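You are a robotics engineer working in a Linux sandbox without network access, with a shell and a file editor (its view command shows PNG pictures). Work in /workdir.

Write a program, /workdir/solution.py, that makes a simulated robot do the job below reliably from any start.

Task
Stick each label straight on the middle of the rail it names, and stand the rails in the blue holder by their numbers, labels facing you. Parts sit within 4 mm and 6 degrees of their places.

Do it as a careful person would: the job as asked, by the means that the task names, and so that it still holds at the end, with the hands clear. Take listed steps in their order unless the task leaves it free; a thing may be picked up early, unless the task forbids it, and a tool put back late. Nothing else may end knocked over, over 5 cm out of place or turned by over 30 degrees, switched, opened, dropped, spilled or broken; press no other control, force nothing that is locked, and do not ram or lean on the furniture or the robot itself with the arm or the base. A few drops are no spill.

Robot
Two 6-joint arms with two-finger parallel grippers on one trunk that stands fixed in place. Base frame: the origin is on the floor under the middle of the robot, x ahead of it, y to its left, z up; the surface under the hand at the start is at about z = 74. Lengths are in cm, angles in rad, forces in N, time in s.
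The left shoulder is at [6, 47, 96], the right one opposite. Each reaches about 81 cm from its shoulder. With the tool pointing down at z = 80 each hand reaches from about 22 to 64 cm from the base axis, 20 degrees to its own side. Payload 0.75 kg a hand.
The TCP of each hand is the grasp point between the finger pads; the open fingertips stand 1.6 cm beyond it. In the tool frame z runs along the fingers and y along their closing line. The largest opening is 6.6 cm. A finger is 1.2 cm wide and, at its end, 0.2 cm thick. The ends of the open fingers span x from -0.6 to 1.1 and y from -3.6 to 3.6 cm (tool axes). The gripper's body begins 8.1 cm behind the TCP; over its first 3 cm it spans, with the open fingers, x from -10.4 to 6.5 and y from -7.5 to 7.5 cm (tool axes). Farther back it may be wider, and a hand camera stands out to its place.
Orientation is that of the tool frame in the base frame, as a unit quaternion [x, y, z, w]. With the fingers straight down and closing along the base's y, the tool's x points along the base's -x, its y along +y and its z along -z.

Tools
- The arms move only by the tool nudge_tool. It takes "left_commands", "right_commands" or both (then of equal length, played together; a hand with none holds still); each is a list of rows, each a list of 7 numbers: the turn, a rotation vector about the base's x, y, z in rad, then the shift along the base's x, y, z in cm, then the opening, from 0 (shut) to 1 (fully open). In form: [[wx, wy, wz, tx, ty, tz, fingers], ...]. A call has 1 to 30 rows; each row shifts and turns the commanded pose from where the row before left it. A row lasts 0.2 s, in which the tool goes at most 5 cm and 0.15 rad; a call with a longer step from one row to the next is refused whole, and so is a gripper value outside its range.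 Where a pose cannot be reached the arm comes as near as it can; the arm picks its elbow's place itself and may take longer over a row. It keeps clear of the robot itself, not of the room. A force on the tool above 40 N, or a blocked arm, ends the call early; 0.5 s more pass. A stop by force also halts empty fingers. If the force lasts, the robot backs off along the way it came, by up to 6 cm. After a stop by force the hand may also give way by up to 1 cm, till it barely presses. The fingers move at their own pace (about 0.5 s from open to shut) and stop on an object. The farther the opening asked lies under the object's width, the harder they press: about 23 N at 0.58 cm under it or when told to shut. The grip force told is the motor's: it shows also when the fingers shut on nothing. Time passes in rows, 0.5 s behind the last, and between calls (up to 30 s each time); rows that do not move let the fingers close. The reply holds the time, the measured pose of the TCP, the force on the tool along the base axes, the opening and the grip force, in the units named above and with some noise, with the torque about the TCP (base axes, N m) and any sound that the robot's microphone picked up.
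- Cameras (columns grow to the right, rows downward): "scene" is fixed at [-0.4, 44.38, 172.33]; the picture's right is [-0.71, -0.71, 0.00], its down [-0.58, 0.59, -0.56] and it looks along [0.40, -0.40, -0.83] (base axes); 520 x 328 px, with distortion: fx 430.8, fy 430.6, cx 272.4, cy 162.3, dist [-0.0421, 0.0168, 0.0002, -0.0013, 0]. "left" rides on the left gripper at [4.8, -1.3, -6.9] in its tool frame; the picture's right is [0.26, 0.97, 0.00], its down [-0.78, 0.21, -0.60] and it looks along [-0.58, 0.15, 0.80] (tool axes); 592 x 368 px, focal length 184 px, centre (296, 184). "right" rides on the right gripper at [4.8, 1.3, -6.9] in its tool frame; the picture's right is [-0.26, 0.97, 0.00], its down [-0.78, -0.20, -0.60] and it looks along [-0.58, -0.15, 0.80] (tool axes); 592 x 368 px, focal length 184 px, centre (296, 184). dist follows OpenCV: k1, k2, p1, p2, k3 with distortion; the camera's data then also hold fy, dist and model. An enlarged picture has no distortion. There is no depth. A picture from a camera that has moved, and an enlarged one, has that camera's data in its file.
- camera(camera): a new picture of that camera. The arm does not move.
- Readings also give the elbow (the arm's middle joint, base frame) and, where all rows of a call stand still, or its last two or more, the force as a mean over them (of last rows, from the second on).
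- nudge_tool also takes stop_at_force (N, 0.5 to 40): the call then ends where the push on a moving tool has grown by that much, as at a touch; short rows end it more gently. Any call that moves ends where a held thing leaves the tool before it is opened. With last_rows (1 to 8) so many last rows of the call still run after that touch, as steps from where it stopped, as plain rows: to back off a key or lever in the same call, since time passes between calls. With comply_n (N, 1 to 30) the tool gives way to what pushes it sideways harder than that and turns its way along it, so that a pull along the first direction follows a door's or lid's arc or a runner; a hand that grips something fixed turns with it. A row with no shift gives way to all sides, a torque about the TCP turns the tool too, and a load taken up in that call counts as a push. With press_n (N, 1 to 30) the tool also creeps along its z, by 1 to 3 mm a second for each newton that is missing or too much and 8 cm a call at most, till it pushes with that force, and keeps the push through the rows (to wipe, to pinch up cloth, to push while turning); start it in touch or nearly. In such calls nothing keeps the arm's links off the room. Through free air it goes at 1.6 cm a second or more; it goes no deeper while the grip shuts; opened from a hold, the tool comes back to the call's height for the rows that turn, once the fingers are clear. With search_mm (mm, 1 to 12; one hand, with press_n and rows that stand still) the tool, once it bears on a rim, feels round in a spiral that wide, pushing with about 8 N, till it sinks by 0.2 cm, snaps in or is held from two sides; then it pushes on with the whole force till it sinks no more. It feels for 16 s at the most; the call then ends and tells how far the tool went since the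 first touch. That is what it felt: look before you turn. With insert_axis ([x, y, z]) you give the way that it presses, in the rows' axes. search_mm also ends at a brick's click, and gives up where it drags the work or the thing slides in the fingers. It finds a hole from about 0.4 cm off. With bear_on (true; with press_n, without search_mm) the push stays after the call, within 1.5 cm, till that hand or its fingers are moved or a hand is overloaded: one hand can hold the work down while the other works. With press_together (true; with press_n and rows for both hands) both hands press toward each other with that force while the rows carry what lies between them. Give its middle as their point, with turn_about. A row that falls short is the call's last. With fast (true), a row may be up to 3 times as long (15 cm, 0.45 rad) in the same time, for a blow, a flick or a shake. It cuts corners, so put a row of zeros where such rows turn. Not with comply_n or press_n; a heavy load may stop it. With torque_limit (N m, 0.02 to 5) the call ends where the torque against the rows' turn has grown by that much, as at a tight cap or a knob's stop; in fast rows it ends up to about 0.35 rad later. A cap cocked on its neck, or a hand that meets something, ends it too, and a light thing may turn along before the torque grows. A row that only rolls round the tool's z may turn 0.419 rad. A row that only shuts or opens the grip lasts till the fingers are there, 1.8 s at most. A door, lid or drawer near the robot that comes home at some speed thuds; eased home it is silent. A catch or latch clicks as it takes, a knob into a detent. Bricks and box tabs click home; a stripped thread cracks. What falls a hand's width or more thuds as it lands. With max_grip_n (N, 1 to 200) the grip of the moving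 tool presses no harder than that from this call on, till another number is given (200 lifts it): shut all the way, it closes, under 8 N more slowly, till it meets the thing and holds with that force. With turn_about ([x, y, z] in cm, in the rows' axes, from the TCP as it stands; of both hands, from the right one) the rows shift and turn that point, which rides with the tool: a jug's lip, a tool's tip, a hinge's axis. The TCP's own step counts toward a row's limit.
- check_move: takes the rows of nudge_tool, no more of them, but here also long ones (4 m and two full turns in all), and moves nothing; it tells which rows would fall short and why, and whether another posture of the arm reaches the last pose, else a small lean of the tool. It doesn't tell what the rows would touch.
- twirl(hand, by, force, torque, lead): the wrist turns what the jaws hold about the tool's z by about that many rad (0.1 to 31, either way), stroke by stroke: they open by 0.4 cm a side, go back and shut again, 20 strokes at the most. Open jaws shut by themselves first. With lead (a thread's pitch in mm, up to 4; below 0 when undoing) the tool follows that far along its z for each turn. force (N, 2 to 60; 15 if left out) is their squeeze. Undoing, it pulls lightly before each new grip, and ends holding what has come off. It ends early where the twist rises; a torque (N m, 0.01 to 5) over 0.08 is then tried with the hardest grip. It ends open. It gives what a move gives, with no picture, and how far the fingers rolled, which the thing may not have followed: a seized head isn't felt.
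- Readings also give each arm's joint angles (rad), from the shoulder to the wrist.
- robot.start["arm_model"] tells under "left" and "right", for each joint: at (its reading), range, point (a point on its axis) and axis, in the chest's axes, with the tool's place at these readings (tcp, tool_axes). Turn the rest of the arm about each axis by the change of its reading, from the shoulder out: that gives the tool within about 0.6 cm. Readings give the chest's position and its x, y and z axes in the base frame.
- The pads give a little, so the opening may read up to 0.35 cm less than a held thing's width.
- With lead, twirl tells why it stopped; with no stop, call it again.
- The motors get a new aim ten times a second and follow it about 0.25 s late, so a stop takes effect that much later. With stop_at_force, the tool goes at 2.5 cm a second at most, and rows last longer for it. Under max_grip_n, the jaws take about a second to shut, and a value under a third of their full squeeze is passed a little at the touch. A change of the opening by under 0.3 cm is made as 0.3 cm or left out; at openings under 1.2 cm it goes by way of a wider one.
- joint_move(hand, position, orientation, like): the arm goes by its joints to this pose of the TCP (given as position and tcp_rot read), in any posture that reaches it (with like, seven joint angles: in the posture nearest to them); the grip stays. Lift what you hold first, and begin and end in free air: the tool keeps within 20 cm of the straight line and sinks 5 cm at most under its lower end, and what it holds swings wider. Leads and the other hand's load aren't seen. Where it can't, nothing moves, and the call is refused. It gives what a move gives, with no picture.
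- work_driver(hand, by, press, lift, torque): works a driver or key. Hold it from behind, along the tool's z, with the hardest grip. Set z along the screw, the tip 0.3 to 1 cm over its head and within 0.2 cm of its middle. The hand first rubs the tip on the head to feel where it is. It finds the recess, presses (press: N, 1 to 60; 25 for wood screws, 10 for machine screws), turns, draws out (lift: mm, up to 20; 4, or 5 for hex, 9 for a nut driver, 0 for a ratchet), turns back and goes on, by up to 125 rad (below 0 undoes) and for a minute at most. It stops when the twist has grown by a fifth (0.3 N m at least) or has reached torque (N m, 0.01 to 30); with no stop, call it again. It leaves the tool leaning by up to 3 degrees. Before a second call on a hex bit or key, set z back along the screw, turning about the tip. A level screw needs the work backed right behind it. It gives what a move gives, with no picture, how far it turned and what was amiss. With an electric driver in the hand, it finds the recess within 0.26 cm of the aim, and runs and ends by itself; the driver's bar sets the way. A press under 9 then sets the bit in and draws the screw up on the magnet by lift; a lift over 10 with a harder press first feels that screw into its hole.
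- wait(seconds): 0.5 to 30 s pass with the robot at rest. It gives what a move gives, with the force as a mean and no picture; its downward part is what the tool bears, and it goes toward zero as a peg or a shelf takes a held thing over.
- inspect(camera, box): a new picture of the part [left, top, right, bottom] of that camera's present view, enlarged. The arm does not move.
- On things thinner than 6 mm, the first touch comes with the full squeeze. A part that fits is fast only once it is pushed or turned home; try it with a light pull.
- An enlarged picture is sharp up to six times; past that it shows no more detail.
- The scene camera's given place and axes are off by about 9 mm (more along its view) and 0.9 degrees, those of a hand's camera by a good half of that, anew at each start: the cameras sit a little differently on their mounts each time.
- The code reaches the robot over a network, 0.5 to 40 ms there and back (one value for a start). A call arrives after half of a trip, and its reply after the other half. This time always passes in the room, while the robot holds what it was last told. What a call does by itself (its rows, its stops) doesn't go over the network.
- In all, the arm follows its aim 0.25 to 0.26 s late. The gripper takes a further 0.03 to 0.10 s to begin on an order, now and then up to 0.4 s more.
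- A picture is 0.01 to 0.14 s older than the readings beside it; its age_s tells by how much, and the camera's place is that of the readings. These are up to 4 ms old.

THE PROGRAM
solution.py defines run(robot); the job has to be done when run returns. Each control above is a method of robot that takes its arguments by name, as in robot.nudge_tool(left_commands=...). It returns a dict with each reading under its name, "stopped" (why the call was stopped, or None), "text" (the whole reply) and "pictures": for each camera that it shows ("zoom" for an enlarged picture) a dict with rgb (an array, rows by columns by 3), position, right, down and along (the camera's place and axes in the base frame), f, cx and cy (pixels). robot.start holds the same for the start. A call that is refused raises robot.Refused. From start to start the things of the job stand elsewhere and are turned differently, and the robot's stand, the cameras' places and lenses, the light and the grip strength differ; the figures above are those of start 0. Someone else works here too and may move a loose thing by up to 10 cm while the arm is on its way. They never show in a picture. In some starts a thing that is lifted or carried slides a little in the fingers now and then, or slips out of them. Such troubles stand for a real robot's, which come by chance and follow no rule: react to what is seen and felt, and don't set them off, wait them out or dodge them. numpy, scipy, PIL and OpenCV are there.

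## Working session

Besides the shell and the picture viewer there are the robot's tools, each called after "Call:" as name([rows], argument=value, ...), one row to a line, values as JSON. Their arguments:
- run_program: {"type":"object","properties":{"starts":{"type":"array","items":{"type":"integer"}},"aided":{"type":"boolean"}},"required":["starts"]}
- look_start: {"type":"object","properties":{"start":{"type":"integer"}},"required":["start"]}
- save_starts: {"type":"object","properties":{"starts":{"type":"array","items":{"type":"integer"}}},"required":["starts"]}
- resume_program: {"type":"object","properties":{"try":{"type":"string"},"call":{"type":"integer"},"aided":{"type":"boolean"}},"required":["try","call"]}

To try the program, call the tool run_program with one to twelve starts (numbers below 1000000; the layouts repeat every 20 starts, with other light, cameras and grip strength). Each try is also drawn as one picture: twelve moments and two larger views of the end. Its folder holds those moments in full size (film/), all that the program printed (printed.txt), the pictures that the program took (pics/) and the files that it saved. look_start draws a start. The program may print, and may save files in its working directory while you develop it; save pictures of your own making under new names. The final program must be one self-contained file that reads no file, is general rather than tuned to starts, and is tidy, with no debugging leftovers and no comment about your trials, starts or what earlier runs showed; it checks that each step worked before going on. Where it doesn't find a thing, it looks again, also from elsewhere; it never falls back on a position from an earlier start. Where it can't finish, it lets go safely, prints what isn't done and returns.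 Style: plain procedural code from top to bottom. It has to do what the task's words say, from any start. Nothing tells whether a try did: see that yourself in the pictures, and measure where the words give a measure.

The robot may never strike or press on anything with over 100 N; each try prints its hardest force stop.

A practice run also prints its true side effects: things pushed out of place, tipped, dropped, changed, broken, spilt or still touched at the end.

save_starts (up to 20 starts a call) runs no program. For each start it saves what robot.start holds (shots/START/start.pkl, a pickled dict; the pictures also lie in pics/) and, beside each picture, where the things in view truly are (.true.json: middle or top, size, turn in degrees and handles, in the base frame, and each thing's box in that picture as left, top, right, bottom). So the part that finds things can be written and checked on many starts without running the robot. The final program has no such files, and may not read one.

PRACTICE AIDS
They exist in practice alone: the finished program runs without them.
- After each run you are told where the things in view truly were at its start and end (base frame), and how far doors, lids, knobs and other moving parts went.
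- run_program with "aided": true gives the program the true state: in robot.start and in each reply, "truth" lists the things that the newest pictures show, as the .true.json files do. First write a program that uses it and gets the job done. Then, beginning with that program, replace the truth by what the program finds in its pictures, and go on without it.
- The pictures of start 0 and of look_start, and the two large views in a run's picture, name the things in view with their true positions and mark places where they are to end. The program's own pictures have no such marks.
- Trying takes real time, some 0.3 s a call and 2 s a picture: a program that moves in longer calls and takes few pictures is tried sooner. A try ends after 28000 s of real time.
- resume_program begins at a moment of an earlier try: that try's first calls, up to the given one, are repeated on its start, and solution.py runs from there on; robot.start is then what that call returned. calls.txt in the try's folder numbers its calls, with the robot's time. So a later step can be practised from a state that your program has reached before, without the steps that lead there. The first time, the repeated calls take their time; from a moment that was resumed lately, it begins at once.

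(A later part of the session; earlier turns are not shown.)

```bash
cd /workdir && cat src/a_base.py src/b_see.py
```

```text
"""Label the four rails and stand them in the blue holder.

Lengths are in cm and poses are 4 x 4 matrices in the base frame.  The arms' readings are off by
some degrees, so one Kalman filter learns each arm's joint offsets and camera mount together with
the places of the things, from the edges that the hand cameras see.
"""
import re
from itertools import islice, permutations, product

import cv2
import numpy as np

S = {}          # the robot, its last readings and all that has been learnt so far
HANDS = ("left", "right")


class Trouble(Exception):
    """A step did not work."""


# ---------------------------------------------------------------- geometry

inv = np.linalg.inv
norm = np.linalg.norm
rad = np.radians


def unit(v):
    return np.array(v, float) / norm(v)


def wrap(angle):
    return (angle + np.pi) % (2 * np.pi) - np.pi


def turn(vector):
    return cv2.Rodrigues(np.array(vector, float))[0]


def turn_vector(R):
    v = np.array([R[2, 1] - R[1, 2], R[0, 2] - R[2, 0], R[1, 0] - R[0, 1]]) / 2
    sine, cosine = norm(v), (np.trace(R) - 1) / 2
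    if cosine < -0.99:
        return cv2.Rodrigues(R)[0].ravel()
    return v * (np.arctan2(sine, cosine) / sine if sine > 1e-9 else 1)


def frame(R=np.eye(3), p=(0, 0, 0)):
    T = np.eye(4)
    T[:3, :3], T[:3, 3] = R, p
    return T


def shift(x=0, y=0, z=0):
    return frame(p=(x, y, z))


def about_x(a):
    c, s = np.cos(a), np.sin(a)
    return np.array([[1, 0, 0, 0], [0, c, -s, 0], [0, s, c, 0], [0, 0, 0, 1.0]])


def about_y(a):
    c, s = np.cos(a), np.sin(a)
    return np.array([[c, 0, s, 0], [0, 1, 0, 0], [-s, 0, c, 0], [0, 0, 0, 1.0]])


def about_z(a):
    c, s = np.cos(a), np.sin(a)
    return np.array([[c, -s, 0, 0], [s, c, 0, 0], [0, 0, 1, 0], [0, 0, 0, 1.0]])


def apply(T, points):
    return np.asarray(points, float) @ T[:3, :3].T + T[:3, 3]


def small_move(d):
    return frame(turn(d[3:]), d[:3])


def difference(A, B):
    """The shift and turn, in the axes of A, that lead from A to B."""
    D = inv(A) @ B
    return np.r_[D[:3, 3], turn_vector(D[:3, :3])]


def between(A, B, share):
    return A @ small_move(difference(A, B) * share)


def pointing(heading, pitch, roll=0):
    """Fingers along a heading, pitched below the level; at roll 0 the camera is underneath."""
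    return about_z(heading) @ about_y(np.pi / 2 + pitch) @ about_z(roll)


def yaw_of(v):
    return np.arctan2(v[1], v[0])


# ---------------------------------------------------------------- the arms

SHOULDER = {"left": np.array([6.0, 47.0, 96.0]), "right": np.array([6.0, -47.0, 96.0])}
UPPER_ARM, ELBOW_BEND, FOREARM, HAND = 30.585, 0.19595, 30.0, 19.97
JOINT_RANGE = np.array([[-3.05, -1.81, 0.04, -3.05, -1.83, -3.05], [3.05, 1.22, 3.1, 3.05, 2.19, 3.05]])
FRICTION_LAG = np.array([0.0025, 0.011, 0.0075, 0.004, 0.006, 0.003])
FULL_GAP = 6.6
TIP = np.array([0.36, 0.0, 1.5])       # middle of the shut fingertips in the tool frame


def forward(hand, q):
    a, b = q[1] + ELBOW_BEND, q[1] + q[2]
    wrist = shift(UPPER_ARM * np.sin(a) + FOREARM * np.sin(b), 0, UPPER_ARM * np.cos(a) + FOREARM * np.cos(b))
    return (shift(*SHOULDER[hand]) @ about_z(q[0]) @ wrist @ about_y(b) @ about_z(q[3])
            @ about_y(q[4]) @ about_z(q[5]) @ shift(z=HAND))


def inverse(hand, T):
    """Joint angles with the elbow up and the wrist bent down; None where the arm is too short."""
    wrist = T[:3, 3] - HAND * T[:3, 2] - SHOULDER[hand]
    d = norm(wrist)
    if not 2 < d < UPPER_ARM + FOREARM - 0.01:
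        return None
    waist, lean = yaw_of(wrist), np.arccos(wrist[2] / d)
    a = lean - np.arccos((UPPER_ARM ** 2 + d * d - FOREARM ** 2) / (2 * UPPER_ARM * d))
    b = lean + np.arccos((FOREARM ** 2 + d * d - UPPER_ARM ** 2) / (2 * FOREARM * d))
    M = (about_z(waist) @ about_y(b)).T[:3, :3] @ T[:3, :3]
    return np.array([waist, a - ELBOW_BEND, b - a + ELBOW_BEND, np.arctan2(M[1, 2], M[0, 2]),
                     np.arccos(np.clip(M[2, 2], -1, 1)), np.arctan2(M[2, 1], -M[2, 0])])


def joints(hand):
    q = np.array(S["reading"][hand + "_joint angles"])[[0, 1, 3, 4, 5, 6]]
    return q * [-1, 1, 1, -1, 1, -1] if hand == "left" else q


def gap(hand):
    return S["reading"][hand + "_finger_gap"]


def joint_errors(hand, q, x=None):
    """True minus read joint angles: fixed offsets, and a sag that grows with the reach."""
    e = value(hand, x)
    a, b = np.sin(q[1] + ELBOW_BEND), np.sin(q[1] + q[2])
    return e[:6] + [0, e[6] * (a + b - 1.2), e[7] * (b - 0.9), 0, 0, 0]


def tool_pose(hand):
    q = joints(hand)
    return forward(hand, q + joint_errors(hand, q))


def joints_for(hand, T):
    """What the joints have to read for the tool to be truly at T; None if out of reach."""
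    q = inverse(hand, T)
    if q is None:
        return None
    q = q - joint_errors(hand, q)
    return q if (q > JOINT_RANGE[0]).all() and (q < JOINT_RANGE[1]).all() else None


# ---------------------------------------------------------------- the filter

def add_unknown(name, mean, spread):
    """Enter an unknown in the filter, or forget what was known of it."""
    if name not in S["index"]:
        n = len(S["x"])
        S["index"][name] = slice(n, n + len(mean))
        S["x"], S["P"] = np.pad(S["x"], (0, len(mean))), np.pad(S["P"], (0, len(mean)))
    i = S["index"][name]
    S["x"][i] = mean
    S["P"][i, :] = S["P"][:, i] = 0
    S["P"][i, i] = np.diag(np.square(spread))


def value(name, x=None):
    return (S["x"] if x is None else x)[S["index"][name]]


def sensitivity(pose_of, names, x):
    """The pose that the state x stands for, and how it changes with the named unknowns."""
    T, H = pose_of(x), np.zeros((6, len(x)))
    for name in names:
        for k in range(S["index"][name].start, S["index"][name].stop):
            nudged = x.copy()
            nudged[k] += 1e-4
            H[:, k] = difference(T, pose_of(nudged)) / 1e-4
    return T, H


def learn(pose_of, names, seen, noise):
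    """An iterated Kalman update from a seen pose; one too far from the expected is left out."""
    x = S["x"]
    for _ in range(3):
        expected, H = sensitivity(pose_of, names, x)
        residual = difference(expected, seen) + H @ (x - S["x"])
        weight = inv(H @ S["P"] @ H.T + noise)
        gain = S["P"] @ H.T @ weight
        x = S["x"] + gain @ residual
    if not residual @ weight @ residual < 45:
        return False
    P = S["P"] - gain @ H @ S["P"]
    S["x"], S["P"] = x, (P + P.T) / 2
    return True


# ---------------------------------------------------------------- moving

def play(hand, rows, **options):
    for k in range(0, len(rows), 30):
        part = [[float(v) for v in row] for row in rows[k:k + 30]]
        S["reading"] = S["robot"].nudge_tool(**{hand + "_commands": part}, **options)
        if S["reading"]["stopped"]:
            return False
    return True


def rows_through(hand, path):
    poses = [forward(hand, q) for q in path]
    return np.array([np.r_[turn_vector(B[:3, :3] @ A[:3, :3].T), B[:3, 3] - A[:3, 3], S["grip"][hand]]
                     for A, B in zip(poses, poses[1:])])


def shortfall(hand, poses):
    """By how much the robot would fall short of the poses in order to keep clear of itself."""
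    path = [joints_for(hand, T) for T in poses]
    if any(q is None for q in path):
        return np.inf
    rows = rows_through(hand, [*np.linspace(joints(hand), path[0], 9), *path[1:]])
    text = S["robot"].check_move(**{hand + "_commands": rows.tolist()})["text"]
    return max((float(cm) for row, cm in re.findall(r"row (\d+): [^;]*; short by ([\d.]+)", text) if int(row) >= 8),
               default=0)


def rows_along(hand, path, step=4.5):
    """Rows that follow a path of joint angles."""
    rows = []
    for q0, q1 in zip(path, path[1:]):
        for n in range(1, 200):
            part = rows_through(hand, np.linspace(q0, q1, n + 1))
            if (norm(part[:, :3], axis=1).max() < 0.14 and norm(part[:, 3:6], axis=1).max() < step
                    and np.abs(q1 - q0).max() / n < 0.2):
                break
        rows += list(part)
    return rows


def with_opening(hand, rows, opening):
    """The same move, with the fingers going to a new opening on the way."""
    change = opening / FULL_GAP - S["grip"][hand]
    stages = max(1, int(abs(change) * FULL_GAP / 0.4))
    parts = -(-stages // len(rows))
    rows = np.repeat(np.array(rows) / parts, parts, axis=0)
    rows[:, 6] = S["grip"][hand] + change * np.ceil(np.arange(1, len(rows) + 1) * stages / len(rows)) / stages
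    rows[:, 6], S["grip"][hand] = np.clip(rows[:, 6], 0, 1), opening / FULL_GAP
    return rows


def follow(hand, path, step=4.5, opening=None, touching=False):
    """Lead the joints along a path; each one's command runs ahead by what friction holds back.
    What they fall short beyond that is made up for in the next move, unless the tool is touching."""
    start, lag, before = joints(hand), S["lag"][hand], S["lead"][hand]
    commands, last = [start + before], start
    for q in path:
        moves = np.abs(q - last) > 0.0016
        lead = 0.85 * lag * np.sign(q - last) * moves
        last = np.where(moves, q, last)
        commands.append(last + lead)
    rows = rows_along(hand, commands, step)
    done = play(hand, rows if opening is None else with_opening(hand, rows, opening))
    short = commands[-1] - joints(hand)
    S["lead"][hand] = np.zeros(6) if not done else short if touching else np.clip(short, -lag, lag)
    return done


def settle(hand, q, within=0.1, tries=8):
    """Each move ends a little off by chance: try again till the tool is near enough."""
    for k in range(tries):
        d = difference(forward(hand, joints(hand)), forward(hand, q))
        if norm(d[:3]) < within * (1 + k / tries) and norm(d[3:]) < 0.01 + within / 15:
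            break
        follow(hand, [q])


def line(hand, poses, step=3.0):
    """Joint path on which the tool goes straight from pose to pose; None if it can't."""
    path = []
    for A, B in zip(poses, poses[1:]):
        d = difference(A, B)
        n = int(max(norm(d[:3]) / step, norm(d[3:]) / 0.12)) + 1
        path += [joints_for(hand, between(A, B, k / n)) for k in range(1, n + 1)]
    if any(q is None for q in path) or (len(path) > 1 and np.abs(np.diff(path, axis=0)).max() > 1):
        return None
    return path


def slide(hand, *poses, step=3.0, within=0.1, **options):
    """Go in straight lines through the poses, and settle on the last unless within is None."""
    path = line(hand, [tool_pose(hand), *poses], step)
    if path is None:
        raise Trouble(f"the {hand} arm can't reach")
    done = follow(hand, path, **options)
    if done and within:
        settle(hand, path[-1], within)
    return done


def set_grip(hand, opening, **options):
    S["grip"][hand] = opening / FULL_GAP
    play(hand, [[0] * 6 + [S["grip"][hand]]], **options)


# ---------------------------------------------------------------- edges in pictures

FINGER_EDGES = [((0.83, 0.16, 1.6), (1.67, 1.9, -2.5), 20), ((0.85, 0.01, 1.5), (-0.124, 0, 1.47), 8),
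                ((-0.124, 0, 1.47), (-1.718, 0.434, -2.995), 20)]
FINGER_HULLS = [[(0.85, 0, 1.55), (0.83, 0.16, 1.6), (-0.15, 0, 1.5), (1.67, 1.9, -2.5), (1.65, 0.4, -2.5),
                 (-3.05, 0.8, -6.7), (-3.05, 3, -6.7), (2.05, 2.8, -4.5)],
                [(1.65, 0.4, -2.5), (1.75, 2.4, -2.7), (2.65, 0.5, -3.6), (2.65, 2.4, -3.6), (2.95, 0.6, -4.4),
                 (2.95, 2.5, -4.4), (2.75, 0.7, -6), (2.75, 2.7, -6), (-1.25, 0.7, -6.7), (-1.25, 3, -6.7)]]


def camera_frame(picture):
    U, _, V = np.linalg.svd(np.stack([picture["right"], picture["down"], picture["along"]], 1))
    return frame(U @ V, picture["position"])


def look(hand, box=None):
    """A picture of the hand's camera, or an enlarged part of its view."""
    if box is None:
        picture = S["robot"].camera(camera=hand)["pictures"][hand]
    else:
        picture = S["robot"].inspect(camera=hand, box=[int(v) for v in box])["pictures"]["zoom"]
    q = joints(hand)
    view = dict(picture, hand=hand, q=q, gap=gap(hand),
                read=camera_frame(picture) @ inv(S["mount"][hand]) @ inv(forward(hand, q)),
                light=cv2.GaussianBlur(picture["rgb"].astype(np.float32), (0, 0), 0.7) + 12)
    view["hidden"] = finger_mask(view)
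    log_view(view)  # DEV
    return view


def mount(hand, x=None):
    e = value(hand + " camera", x)
    return S["mount"][hand] @ small_move(e)


def camera_pose(view, x=None):
    hand, q = view["hand"], view["q"]
    return view["read"] @ forward(hand, q + joint_errors(hand, q, x)) @ mount(hand, x)


def pixels(view, points):
    """Where points given in the camera's axes appear."""
    depth = np.maximum(points[..., 2:], 0.5)
    return view["f"] * points[..., :2] / depth + [view["cx"] - 0.5, view["cy"] - 0.5]


def sample(image, uv, outside=None):
    uv = uv.astype(np.float32)
    border = cv2.BORDER_REPLICATE if outside is None else cv2.BORDER_CONSTANT
    return cv2.remap(image, uv[..., 0], uv[..., 1], cv2.INTER_LINEAR, borderMode=border, borderValue=outside or 0)


def on_finger(points, side, opening):
    return (np.array(points, float) + [0, opening / 2, 0]) * [1, side, 1]


def cover(view, mask, points, grow=0):
    """Paint the outline of points given in the camera's axes into a mask."""
    hull = cv2.convexHull(np.clip(pixels(view, points), -20000, 20000).astype(np.int32))
    cv2.fillConvexPoly(mask, hull, 1)
    if grow:
        cv2.polylines(mask, [hull], True, 1, int(2 * grow * view["f"] / 184) + 1)


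def finger_mask(view):
    mask = np.zeros(view["rgb"].shape[:2], np.uint8)
    for side in (1, -1):
        for hull in FINGER_HULLS:
            cover(view, mask, apply(inv(mount(view["hand"])), on_finger(hull, side, view["gap"])), 2.5)
    return mask


def edge(a, b, inside, sign, count):
    """Points on an edge; each row: place, direction, way to the inside, +1 / -1 / 0 for a
    brighter / darker / unknown inside."""
    a, b = np.array(a, float), np.array(b, float)
    along = unit(b - a)
    inward = unit(inside - a - ((inside - a) @ along) * along)
    return np.array([np.r_[a + (b - a) * (k + 0.5) / count, along, inward, sign] for k in range(count)])


def outline(corners, sign, spacing=0.25, sides=(0, 1, 2, 3)):
    C = np.array(corners, float)
    return np.vstack([edge(C[k], C[(k + 1) % 4], C.mean(0), sign, max(2, int(norm(C[k] - C[(k + 1) % 4]) / spacing)))
                      for k in sides])


def rectangle(x0, x1, y0, y1, z=0):
    return [(x0, y0, z), (x1, y0, z), (x1, y1, z), (x0, y1, z)]


def moved(model, T):
    return np.c_[apply(T, model[:, :3]), model[:, 3:6] @ T[:3, :3].T, model[:, 6:9] @ T[:3, :3].T, model[:, 9]]


def find_edges(view, model, T, radius, hidden):
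    """The strongest edge across each model point: its place, normal, weight, and if it's in sight."""
    points = apply(T, model[:, :3])
    uv = pixels(view, points)
    along = pixels(view, apply(T, model[:, :3] + 0.01 * model[:, 3:6])) - uv
    along /= norm(along, axis=1)[:, None] + 1e-9
    normal = np.c_[-along[:, 1], along[:, 0]]
    inward = pixels(view, apply(T, model[:, :3] + 0.01 * model[:, 6:9])) - uv
    normal *= np.where((inward * normal).sum(1) < 0, -1, 1)[:, None]
    s = np.arange(-radius - 1, radius + 1.01, 0.5)
    across = uv[:, None] + s[None, :, None] * normal[:, None]
    profile = sum(sample(view["light"], across + k * along[:, None]) for k in (-1.5, 0, 1.5)) / 3
    slope, s = (profile[:, 4:] - profile[:, :-4]) / profile.mean(1, keepdims=True), s[2:-2]
    strength = np.where(model[:, 9:] * slope.mean(2) < 0, 0, np.sqrt((slope ** 2).mean(2)))
    low, mid, high = strength[:, :-2], strength[:, 1:-1], strength[:, 2:]
    peaks = np.sqrt(mid) * (mid >= np.maximum(low, high)) * (1 - 0.4 * (s[1:-1] / radius) ** 2)
    best = (np.arange(len(model)), peaks.argmax(1))
    low, mid, high = low[best], mid[best], high[best]
    offset = s[1:-1][best[1]] + 0.25 * np.clip((low - high) / np.minimum(low - 2 * mid + high, -1e-6), -1, 1)
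    found = uv + offset[:, None] * normal
    size = np.array(view["rgb"].shape[1::-1])
    seen = (uv > 2).all(1) & (uv < size - 3).all(1) & (points[:, 2] > 1)
    if hidden is not None:
        seen &= sample(hidden, np.stack([uv, found], 1)).max(1) == 0
    return found, normal, seen * (peaks[best] > 0) * np.clip((mid - 0.025) / 0.08, 0, 1), seen


def fit_edges(view, model, expected, spread, radii, hidden, start=None):
    """The pose, in the camera's axes, that lays the model on the picture's edges.  spread is the
    covariance of the expected pose."""
    T, stiffness = (expected if start is None else start), inv(spread)
    for radius in radii:
        found, normal, weight, seen = find_edges(view, model, T, radius, hidden)
        for share in (0.6, 0.4, 0.3, 0.25):
            points = apply(T, model[:, :3])
            error = ((pixels(view, points) - found) * normal).sum(1)
            depth = np.maximum(points[:, 2:], 0.5)
            slope = (np.c_[normal, -(normal * points[:, :2]).sum(1) / depth[:, 0]] * view["f"] / depth) @ T[:3, :3]
            J = np.c_[slope, np.cross(model[:, :3], slope)]
            scale = max(0.7, radius * share)
            w = weight / (1 + (error / scale) ** 2) ** 2 / (4 * scale ** 2)
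            information = J.T @ (J * w[:, None])
            T = T @ small_move(-np.linalg.solve(information + stiffness,
                                                J.T @ (w * error) + stiffness @ difference(expected, T)))
    good = (weight > 0.2) & (np.abs(error) < 1.2)
    return dict(pose=T, information=information, good=good, seen=seen, count=good.sum(),
                share=good.sum() / max(seen.sum(), 1))


def search_edges(view, model, expected, spread, hidden):
    """Like fit_edges, but from several first guesses where the expected pose is vague."""
    points = model[::7, :3]
    uv = pixels(view, apply(expected, points))
    inside = (uv > 0).all(1) & (uv < view["rgb"].shape[1::-1]).all(1)
    root, chance = np.linalg.cholesky(spread), np.random.default_rng(0)
    guesses = [expected @ small_move(root @ chance.normal(size=6)) for _ in range(48)]
    blur = np.mean([norm(pixels(view, apply(T, points)) - uv, axis=1)[inside].mean() for T in guesses]
                   ) if inside.any() else 0
    radii = [r for r in (12, 8, 5) if r < 2.5 * blur + 3] + [3, 2, 2]
    best = fit_edges(view, model, expected, 4 * spread, radii, hidden)
    starts = [(expected, (3, 2, 2))] + [(T, radii) for T in guesses[:max(0, int(2 * blur - 6))]]
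    for T, radii in starts:
        if best["share"] > 0.87 and best["count"] > 40:
            break
        best = max(best, fit_edges(view, model, expected, 4 * spread, radii, hidden, T), key=lambda f: f["count"])
    return best


def measure(view, model, pose_of, names, hidden, slack=(0.05, 0.003), least=(30, 0.55), accept=None):
    """Find a model near where the filter expects it in the picture, and learn from that."""
    if len(model) < least[0]:
        return False
    expected, H = sensitivity(pose_of, names, S["x"])
    floor = np.diag(np.repeat(slack, 3) ** 2)
    fit = search_edges(view, model, expected, H @ S["P"] @ H.T + 4 * floor, hidden)
    fit["noise"] = inv(fit["information"] + np.diag([0.01] * 3 + [1] * 3)) + floor
    ok = (fit["count"] >= least[0] and fit["share"] >= least[1] and (accept is None or accept(fit))
          and learn(pose_of, names, fit["pose"], fit["noise"]))
    note(view, model, fit, names, ok)  # DEV
    return ok


def fingers_model(opening):
    return np.vstack([edge(*on_finger([a, b, (0.15, 0.6, -0.6)], side, opening), -1, count)[1:-1]
                      for side in (1, -1) for a, b, count in FINGER_EDGES])


def measure_fingers(view):
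    hand = view["hand"]
    return measure(view, fingers_model(view["gap"]), lambda x: inv(mount(hand, x)), [hand + " camera"],
                   None, (0.015, 0.002), (50, 0.6))
```

```bash
cd /workdir && cat src/c_things.py src/d_room.py
```

```text
# ---------------------------------------------------------------- the things

RAIL_LENGTH = {"grey": 15.0, "oak": 18.0, "white": 21.0, "walnut": 24.0}
RAIL_WIDTH, RAIL_THICKNESS = 5.5, 1.8
LABEL_PITCH, DISPENSER_HEIGHT = 6.0, 7.55
POCKET_PITCH, HOLDER_HEIGHT, POCKET_FLOOR = 7.17, 4.8, 0.8
SWATCH = (-0.07, 1.75, 1.07, 2.78)
LABEL_MODEL = np.vstack([outline(rectangle(-2, 2, -3, 3), 1), outline(rectangle(*SWATCH), -1)])
ON_FACE = shift(z=RAIL_THICKNESS / 2)
PLATFORM = (shift(-15, 0, 80.5), np.array([33.0, 60.0, 3.0]))       # the robot's own


def place(name, x=None):
    """Frame of a thing on the table: x to its right, y along it or away from its front."""
    px, py, yaw = value(name, x)
    height = DISPENSER_HEIGHT if name == "dispenser" else 0 if name == "holder" else RAIL_THICKNESS / 2
    return shift(px, py, value("table", x)[0] + height) @ about_z(yaw)


def set_place(name, T, spread=(0.3, 0.3, 0.02)):
    add_unknown(name, [T[0, 3], T[1, 3], yaw_of(T[:2, 0])], spread)
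    S["where"][name] = "table"


def label_slot(k):
    return shift((k - 1.5) * LABEL_PITCH)


def pocket(number, x=None):
    return place("holder", x) @ shift((number - 2.5) * POCKET_PITCH, 0, POCKET_FLOOR)


def standing(name, x=None):
    """Frame of a rail that stands in its pocket with the label to the front."""
    return pocket(S["number"][name], x) @ shift(z=RAIL_LENGTH[name] / 2) @ about_x(np.pi / 2)


def in_hand(x=None):
    return S["grasp"] @ small_move(value("slip", x))


def pose(name):
    where = S["where"][name]
    return place(name) if where == "table" else standing(name) if where == "holder" else tool_pose(where) @ in_hand()


def shape(name):
    """The boxes that make up a thing: middle and half sizes."""
    if name == "holder":
        return [(shift(z=2.4), np.array([14.75, 2.0, 2.4])), (shift(z=0.4), np.array([17.2, 3.3, 0.4]))]
    if name == "dispenser":
        return [(shift(0, 4.15, -3.8), np.array([12.5, 4.75, 3.75]))]
    return [(np.eye(4), np.array([RAIL_WIDTH, RAIL_LENGTH[name], RAIL_THICKNESS]) / 2)]


def boxes(but=()):
    return [PLATFORM] + [(pose(name) @ B, half) for name in S["where"] if name not in but for B, half in shape(name)]


def corners(half):
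    return np.array([(a, b, c) for a in (1, -1) for b in (1, -1) for c in (1, -1)]) * half


def blocked(eye, points, obstacles, grow):
    """Which points are hidden from the eye by one of the boxes."""
    hit = np.zeros(points.shape[:-1], bool)
    for B, half in obstacles:
        start = apply(inv(B), eye)
        way = apply(inv(B), points) - start + 1e-9
        near, far = (-np.sign(way) * (half + grow) - start) / way, (np.sign(way) * (half + grow) - start) / way
        hit |= np.maximum(near.max(-1), 0) < np.minimum(far.min(-1), 1)
    return hit


def model_of(name):
    """All the edges of a thing."""
    if name == "dispenser":
        parts = [outline(rectangle(-11.95, 11.95, -0.6, 8.38), 1, 0.4, (1, 2, 3))]
        parts += [moved(LABEL_MODEL, T) for T in S["on liner"].values()]
    elif name == "holder":
        parts = [outline(rectangle(-14.73, 14.73, -2, 2, HOLDER_HEIGHT), 0, 0.5, (1, 2, 3)),
                 outline(rectangle(-17.2, 17.2, -3.3, 3.3, POCKET_FLOOR), 0, 0.8)]
        for k in range(4):
            middle = shift((k - 1.5) * POCKET_PITCH)
            parts += [moved(outline(rectangle(-3.11, 3.11, -1.21, 1.21, HOLDER_HEIGHT), -1, 0.35), middle),
                      moved(outline(rectangle(-1.53, 1.53, 1.12, 3.97, 2.0), 1), middle @ about_x(np.pi / 2))]
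    else:
        ends = corners(shape(name)[0][1])
        parts = [edge(a, b, np.zeros(3), 0, int(norm(a - b) * (2.5 if a[1] != b[1] else 4)))[1:-1]
                 for a in ends for b in ends if (a != b).sum() == 1 and (a >= b).all()]
        if name in S["on rail"]:
            parts.append(moved(label_model(name), S["on rail"][name]))
    return np.vstack(parts)


def label_model(name):
    """A label's edges; on the white rail only the swatch stands out."""
    return outline(rectangle(*SWATCH), -1, 0.12) if name == "white" else LABEL_MODEL


def in_sight(view, name, T, model):
    """The part of a thing's model that nothing hides when the thing is at T."""
    eye, points = camera_pose(view)[:3, 3], apply(T, model[:, :3])
    own = [(T @ B, half) for B, half in shape(name)]
    return model[~blocked(eye, points, own, -0.04) & ~blocked(eye, points, boxes([name]), 0.15)]


# ---------------------------------------------------------------- finding things by colour

# lightness, warmth and greenness (logarithms of colour ratios) less those of the table, and their spreads
COLOURS = {"table": ((-0.05, 0, 0), (0.4, 0.1, 0.03)), "walnut": ((-0.45, 0.25, -0.14), (0.25, 0.09, 0.04)),
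           "white": ((0.62, 0, -0.095), (0.18, 0.12, 0.035)), "oak": ((0.06, 0.59, -0.055), (0.3, 0.12, 0.04)),
           "grey": ((-0.1, -0.045, -0.1), (0.22, 0.08, 0.03)), "holder": ((-0.3, -0.95, -0.17), (0.5, 0.22, 0.07))}
KINDS = list(COLOURS) + ["other", "unseen"]
CELL = 0.5
GRID = np.stack(np.meshgrid(np.arange(0, 90, CELL), np.arange(-90, 70, CELL)), -1)


def tones(light):
    r, g, b = np.moveaxis(np.log(light - 8), -1, 0)
    return np.stack([(r + g + b) / 3, r - b, g - (r + b) / 2], -1)


def kinds(view):
    """For each pixel, the index in KINDS of what it looks like."""
    if "kinds" not in view:
        c = tones(cv2.GaussianBlur(view["light"], (0, 0), 1))
        green = (c[..., 2] > 0.055) & (np.abs(c[..., 1] - 0.1) < 0.3) & (view["hidden"] == 0)
        if green.mean() > 0.04:
            S["table tones"][view["hand"]] = np.median(c[green], axis=0)
        c = c - S["table tones"][view["hand"]]
        unlike = [norm((c - mean) / spread, axis=2) for mean, spread in COLOURS.values()]
        view["kinds"] = np.argmin(unlike + [np.full(green.shape, 2.7)], axis=0).astype(np.uint8)
        view["kinds"][view["hidden"] > 0] = KINDS.index("unseen")
    return view["kinds"]


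def kinds_at(view, points):
    """The kinds that are seen at points given in the camera's axes."""
    uv = pixels(view, points).astype(np.float32)
    uv[points[..., 2] < 1] = -9
    return cv2.remap(kinds(view), uv[..., 0], uv[..., 1], cv2.INTER_NEAREST, borderValue=KINDS.index("unseen"))


def from_above(view, height, but):
    """The picture's kinds laid on a level plane over the table."""
    points = np.dstack([GRID, np.full(GRID.shape[:2], value("table")[0] + height)])
    C = camera_pose(view)
    plan = kinds_at(view, apply(inv(C), points))
    slanting = norm(points - C[:3, 3], axis=2) > 2.2 * (C[2, 3] - points[0, 0, 2])
    plan[slanting | blocked(C[:3, 3], points, boxes(but), 0)] = KINDS.index("unseen")
    return plan


def spot(view, name):
    """Where in the picture a patch of the thing's colour and size lies; None if nowhere."""
    if name == "holder":
        kind, height, inner, outer = "holder", 3.0, (14.5, 1.8), (19.0, 5.0)
    elif name == "dispenser":
        kind, height, inner, outer = "white", DISPENSER_HEIGHT, (11.6, 4.2), (12.6, 5.1)
    else:
        half = shape(name)[0][1][:2]
        kind, height, inner, outer = name, RAIL_THICKNESS, half - 0.3, half + 0.7
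    plan = from_above(view, height, [name])
    alike = (plan == KINDS.index(kind)).astype(np.float32)
    inside = 2 * alike - (plan != KINDS.index("unseen"))
    around = np.float32([{"table": 1, "oak": 0, "walnut": 0, "unseen": 0, kind: -2}.get(k, -1) for k in KINDS])[plan]
    if alike.sum() * CELL ** 2 < 1.5 * inner[0] * inner[1]:
        return None
    steps = np.arange(-44, 45) * CELL
    square, best = np.stack(np.meshgrid(steps, steps), -1), (1.0, None)
    for yaw in rad(np.arange(-180, 0, 4)):
        local = square @ about_z(yaw)[:2, :2]
        off = np.abs(local)
        body, ring = (off < inner).all(2), (off < np.add(outer, 1.5)).all(2) & (off > outer).any(2)
        if name == "dispenser":
            ring &= local[..., 1] > -inner[1]       # the labels stand out there
        elif name in S["on rail"]:
            body &= (off > (2.3, 3.3)).any(2)
        filled, framed = cv2.filter2D(inside, -1, body / body.sum()), cv2.filter2D(around, -1, ring / ring.sum())
        score = (filled + framed) * (filled > 0.55) * (framed > 0.25)
        if score.max() > best[0]:
            best = score.max(), shift(*GRID.reshape(-1, 2)[score.argmax()]) @ about_z(yaw)
    if best[1] is None:
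        return None
    return best[1] @ (shift(y=-3.7) if name == "dispenser" else np.eye(4))


def looks_like(view, name, T):
    """Whether the ends of a thing at T, in the camera's axes, would lie on pixels of its colour."""
    if name == "holder":
        kind, points = name, [(x, y, HOLDER_HEIGHT) for x in (11, 12, 13, 14) for y in (-1.6, 1.6)]
    elif name == "dispenser":
        kind, points = "white", [(x, y, 0) for x in (8, 9, 10, 11) for y in (4, 5, 6, 7.5)]
    else:
        kind, points = name, [(x, RAIL_LENGTH[name] / 2 - y, 0.9) for x in (-2, 0, 2) for y in (0.6, 1.4, 2.2, 3.5)]
    points = apply(T, np.r_[points, np.multiply(points, (1, -1, 1) if name in RAIL_LENGTH else (-1, 1, 1))])
    C = camera_pose(view)
    seen = kinds_at(view, points[None])[0][~blocked(C[:3, 3], apply(C, points), boxes([name]), 0.3)]
    return (seen == KINDS.index(kind)).sum() >= 0.75 * (seen != KINDS.index("unseen")).sum()


def refine(view, name, fits=None):
    """Measure a thing near its known place; given a list, only put the fit in there."""
    def accept(fit):
        alike = looks_like(view, name, fit["pose"]) or (
            fits is None and fit["share"] > 0.85 and np.diag(fit["noise"])[:2].max() < 0.2 ** 2)
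        if alike and fits is not None:
            fits.append(fit)
        return alike and fits is None

    hand, way = view["hand"], camera_pose(view)[:3, 3] - place(name)[:3, 3]
    return way[2] > 0.45 * norm(way) and measure(
        view, in_sight(view, name, place(name), model_of(name)), lambda x: inv(camera_pose(view, x)) @ place(name, x),
        [hand, hand + " camera", name, "table"], view["hidden"], least=(60, 0.62), accept=accept)


def discover(view, name):
    """Look for a thing anywhere in the picture; if it isn't where it was, forget its old place."""
    guess, hand, fits = spot(view, name), view["hand"], []
    if guess is None:
        return False
    known = S["where"].get(name) == "table"
    if known and name in RAIL_LENGTH and guess[:2, 0] @ place(name)[:2, 0] < 0:
        guess = guess @ about_z(np.pi)
    before = S["x"].copy(), S["P"].copy(), dict(S["index"]), dict(S["where"])
    for half_turn in (0, np.pi) if name in S["on rail"] else (0,):
        set_place(name, guess @ about_z(half_turn), (0.7, 0.7, 0.04))
        refine(view, name, fits)
    S["x"], S["P"], S["index"], S["where"] = before
    fit = max(fits, key=lambda f: f["count"], default=None)
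    if fit is None or fit["share"] < 0.7:
        return False
    finding = (lambda x: inv(camera_pose(view, x)) @ place(name, x), [hand, hand + " camera", name, "table"],
               fit["pose"], fit["noise"])
    if not (known and learn(*finding)):
        set_place(name, camera_pose(view) @ fit["pose"], (5, 5, 0.3))
        learn(*finding)
    return True


def is_standing(view, name):
    """Whether a rail is seen in its pocket, where it may lean a little."""
    foot = shift(y=-RAIL_LENGTH[name] / 2)
    model = moved(in_sight(view, name, standing(name), model_of(name)), inv(foot))
    if len(model) < 60:
        return False
    expected = inv(camera_pose(view)) @ standing(name) @ foot
    fit = search_edges(view, model, expected, np.diag(np.square((0.25, 0.2, 0.25, 0.03, 0.02, 0.015))), view["hidden"])
    off = difference(expected, fit["pose"])
    good = fit["count"] > 60 and fit["share"] > 0.65 and norm(off[:3]) < 1.2 and norm(off[3:]) < 0.17
    note(view, model, fit, ["standing"], good); say("standing", off.round(2), fit["count"], round(fit["share"], 2))  # DEV
    return good


def find(view, name):
    return (S["where"].get(name) == "table" and refine(view, name)) or discover(view, name)


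def begin(robot):
    S.clear()
    S.update({"robot": robot, "reading": robot.start, "x": np.zeros(0), "P": np.zeros((0, 0)),
              "on liner": {k: label_slot(k) for k in range(4)}, "label in hand": None, "lost": set(),
              "to clutter": np.where(GRID[..., 0] < 50, 50 - GRID[..., 0], 0)})
    S.update({key: {} for key in ("index", "grip", "lag", "lead", "mount", "where", "on rail", "table tones")})
    add_unknown("table", [74.0], [0.15])
    for hand in HANDS:
        S["grip"][hand], S["lag"][hand], S["lead"][hand] = 1.0, FRICTION_LAG.copy(), np.zeros(6)
        S["mount"][hand] = inv(forward(hand, joints(hand))) @ camera_frame(robot.start["pictures"][hand])
        S["table tones"][hand] = np.array([4.7, 0.1, 0.1])
        add_unknown(hand, np.zeros(8), [0.008, 0.012, 0.012, 0.03, 0.025, 0.05, 0.004, 0.006])
        add_unknown(hand + " camera", np.zeros(6), [0.3, 0.3, 0.7, 0.008, 0.008, 0.008])


# ---------------------------------------------------------------- keeping clear

# balls (x, y, z, radius) that fill a shut finger, the hand and a label held by its end
FINGER_BALLS = np.array([(0.05, 0.1, 1.4, 0.2), (0.7, 0.1, 1.4, 0.2), (-0.2, 0.3, 0.5, 0.3), (0.8, 0.35, 0.5, 0.35),
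                         (-0.4, 0.5, -0.6, 0.45), (0.8, 0.6, -0.6, 0.55), (-0.7, 0.8, -2, 0.7), (0.9, 1, -2, 0.9),
                         (-1, 1.3, -4, 1.2), (1.5, 1.4, -4, 1.4), (-1.3, 1.6, -6.3, 1.6), (1.3, 1.6, -6.3, 1.6)])
HAND_BALLS = np.array([(x, y, -9.4, 1.7) for x in (-1, 1.2) for y in (-6.2, -3.7, -1.2, 1.2, 3.7, 6.2)]
                      + [(5.4, -1.3, -7.7, 1.6), (5.4, 1.3, -7.7, 1.6), (-8.6, 0, -11.9, 2.9), (-4.8, 0, -13, 2.4),
                         (0, 0, -12.5, 3.2), (0, 0, -16, 3.6), (0, 0, -20, 3.8)])
LABEL_BALLS = np.array([(x, 0, z, 0.6) for x in (-1.2, 0.4, 2) for z in (2.6, 4.4, 6.2)])
CLUTTER_TOP = 101.0
WRIST_BEND = 0.25       # the wrist is kept this far from straight, where the robot can't steer it


def map_table(views):
    """From several pictures: how far each cell is from the table's rim, and from unknown things on it."""
    plans = np.array([from_above(view, 0, ()) for view in views])
    green = cv2.morphologyEx(np.uint8((plans == KINDS.index("table")).any(0)), cv2.MORPH_OPEN, np.ones((5, 5)))
    _, parts, sizes, _ = cv2.connectedComponentsWithStats(green)
    top = np.zeros_like(green)
    cv2.fillConvexPoly(top, cv2.convexHull(cv2.findNonZero(np.uint8(parts == 1 + sizes[1:, 4].argmax()))), 1)
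    clutter = top * (1 - green) * (plans != KINDS.index("unseen")).any(0)
    clutter = cv2.morphologyEx(clutter, cv2.MORPH_OPEN, np.ones((9, 9)))
    S["to rim"], S["to clutter"] = (cv2.distanceTransform(m, cv2.DIST_L2, 5) * CELL for m in (top, 1 - clutter))


def on_map(name, points):
    cells = np.clip(np.rint((points[:, :2] - GRID[0, 0]) / CELL).astype(int), 0, np.array(GRID.shape[1::-1]) - 1)
    return S[name][cells[:, 1], cells[:, 0]]


def rail_balls(name, T):
    end = RAIL_LENGTH[name] / 2 - 0.7
    middles = apply(T, [(x, y, 0) for x in (-2.05, 0, 2.05) for y in np.linspace(-end, end, int(end) + 2)])
    return np.c_[middles, np.full(len(middles), 0.9)]


def room(but=(), more=()):
    """The boxes to keep clear of, stacked for room_around."""
    frames, halves = zip(*boxes(but), *more)
    return inv(np.array(frames)), np.array(halves)


def room_around(balls, obstacles):
    """Each ball's distance from the boxes and from the unknown things."""
    frames, halves = obstacles
    points = balls[:, :3]
    out = np.abs(points @ frames[:, :3, :3].transpose(0, 2, 1) + frames[:, None, :3, 3]) - halves[:, None]
    to_boxes = (norm(np.maximum(out, 0), axis=2) + np.minimum(out.max(2), 0)).min(0)
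    return np.minimum(to_boxes, np.maximum(on_map("to clutter", points), points[:, 2] - CLUTTER_TOP)) - balls[:, 3]


def clearance(hand, q, obstacles, opening, load=None):
    """How near the arm, and the balls that it carries, come to anything.  The fingers' ends may be at the table."""
    q = q + joint_errors(hand, q)
    T, shoulder = forward(hand, q), SHOULDER[hand]
    finger = FINGER_BALLS + (0, opening / 2, 0, 0)
    tool = np.vstack([finger, finger * (1, -1, 1, 1), HAND_BALLS] + ([] if load is None else [load]))
    tool[:, :3] = apply(T, tool[:, :3])
    elbow = apply(shift(*shoulder) @ about_z(q[0]) @ about_y(q[1] + ELBOW_BEND), (0, 0, UPPER_ARM))
    forearm = np.c_[np.linspace(elbow, apply(T, (0, 0, -HAND)), 6), np.full(6, 3.6)]
    trunk = np.vstack([np.c_[np.linspace(shoulder, elbow, 7)[:6], [4.5, 4, 3.5, 3, 3, 3]], (*shoulder[:2], 87, 7)])
    to_self = norm(tool[:, None, :3] - trunk[:, :3], axis=2) - tool[:, 3:] - trunk[:, 3]
    body = tool[2 * len(finger):2 * len(finger) + len(HAND_BALLS)]
    lowest = min((body[:, 2] - body[:, 3]).min(), (tool[:, 2] - tool[:, 3]).min() + 1)
    return min(room_around(np.vstack([tool, forearm]), obstacles).min(), to_self.min(), lowest - value("table")[0])


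def reach(hand, T):
    """Joint readings for a pose at which the arm works well; None if there are none."""
    q = joints_for(hand, T)
    return q if q is not None and q[4] > WRIST_BEND and 0.55 < q[2] < 2.86 and abs(q[[3, 5]]).max() < 2.97 else None


def passable(hand, poses, obstacles, opening, least, load=None, step=2.5):
    """Whether the arm can go straight through the poses with more than the least clearance."""
    if any(reach(hand, T) is None for T in poses):
        return False
    path = line(hand, [poses[0], *poses], step)
    return bool(path) and all(q[4] > WRIST_BEND and clearance(hand, q, obstacles, opening, load) > least for q in path)


def held_by(hand):
    return [name for name, where in S["where"].items() if where == hand]


def route(hand, goal, margin):
    """A joint path to a pose that keeps clear of everything, rising over things where needed."""
    held = held_by(hand)
    load = rail_balls(held[0], in_hand()) if held else LABEL_BALLS if S["label in hand"] and hand == "right" else None
    obstacles, opening = room(held), max(gap(hand), S["grip"][hand] * FULL_GAP)
    start, end = joints(hand), joints_for(hand, goal)
    if end is None:
        return None
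    ends = [(forward(hand, q), clearance(hand, q, obstacles, opening, load)) for q in (start, end)]

    def clear(path):
        for q in path:
            T = forward(hand, q)
            needed = min([margin] + [near - 0.3 + 0.1 * norm(T[:3, 3] - E[:3, 3]) for E, near in ends])
            if q[4] < min(WRIST_BEND, start[4] - 0.05) or clearance(hand, q, obstacles, opening, load) < needed:
                return False
        return True

    def by_joints(*stops):
        return [q for a, b in zip(stops, stops[1:])
                for q in np.linspace(a, b, int(np.abs((b - a) * (50, 50, 40, 20, 25, 12)).max() / 2.5) + 2)[1:]]

    here = tool_pose(hand)
    rises = sorted(((a, b) for a in (0, 4, 8, 14, 20) for b in (0, 4, 8, 14, 20)), key=sum)
    for a, b in rises if held else ():
        path = line(hand, [here, shift(z=a) @ here, shift(z=b) @ goal, goal], 2.5)
        if path and clear(path):
            return path
    for a, b in rises:
        up, down = line(hand, [here, shift(z=a) @ here]), line(hand, [shift(z=b) @ goal] * 2 + [goal])
        if up and down and clear(path := up + by_joints(up[-1], down[0]) + down):
            return path
    chance = np.random.default_rng(0)
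    for _ in range(300):
        stops = [q + chance.normal((0, -0.3, -0.1, 0, 0.2, 0), (0.2, 0.2, 0.2, 0.3, 0.3, 0.3)) for q in (start, end)]
        stops = np.clip(stops, JOINT_RANGE[0] + 0.1, JOINT_RANGE[1] - 0.1)
        if clear(stops) and clear(path := by_joints(start, *stops, end)):
            return path
    return None


def travel(hand, goal, within=0.4, margin=2.0):
    path = route(hand, goal, margin)
    if path is None:
        raise Trouble(f"the {hand} arm finds no free way")
    if not follow(hand, path, 2.6 if held_by(hand) else 4.5):
        raise Trouble(f"the {hand} arm was stopped on its way")
    settle(hand, path[-1], within)
```

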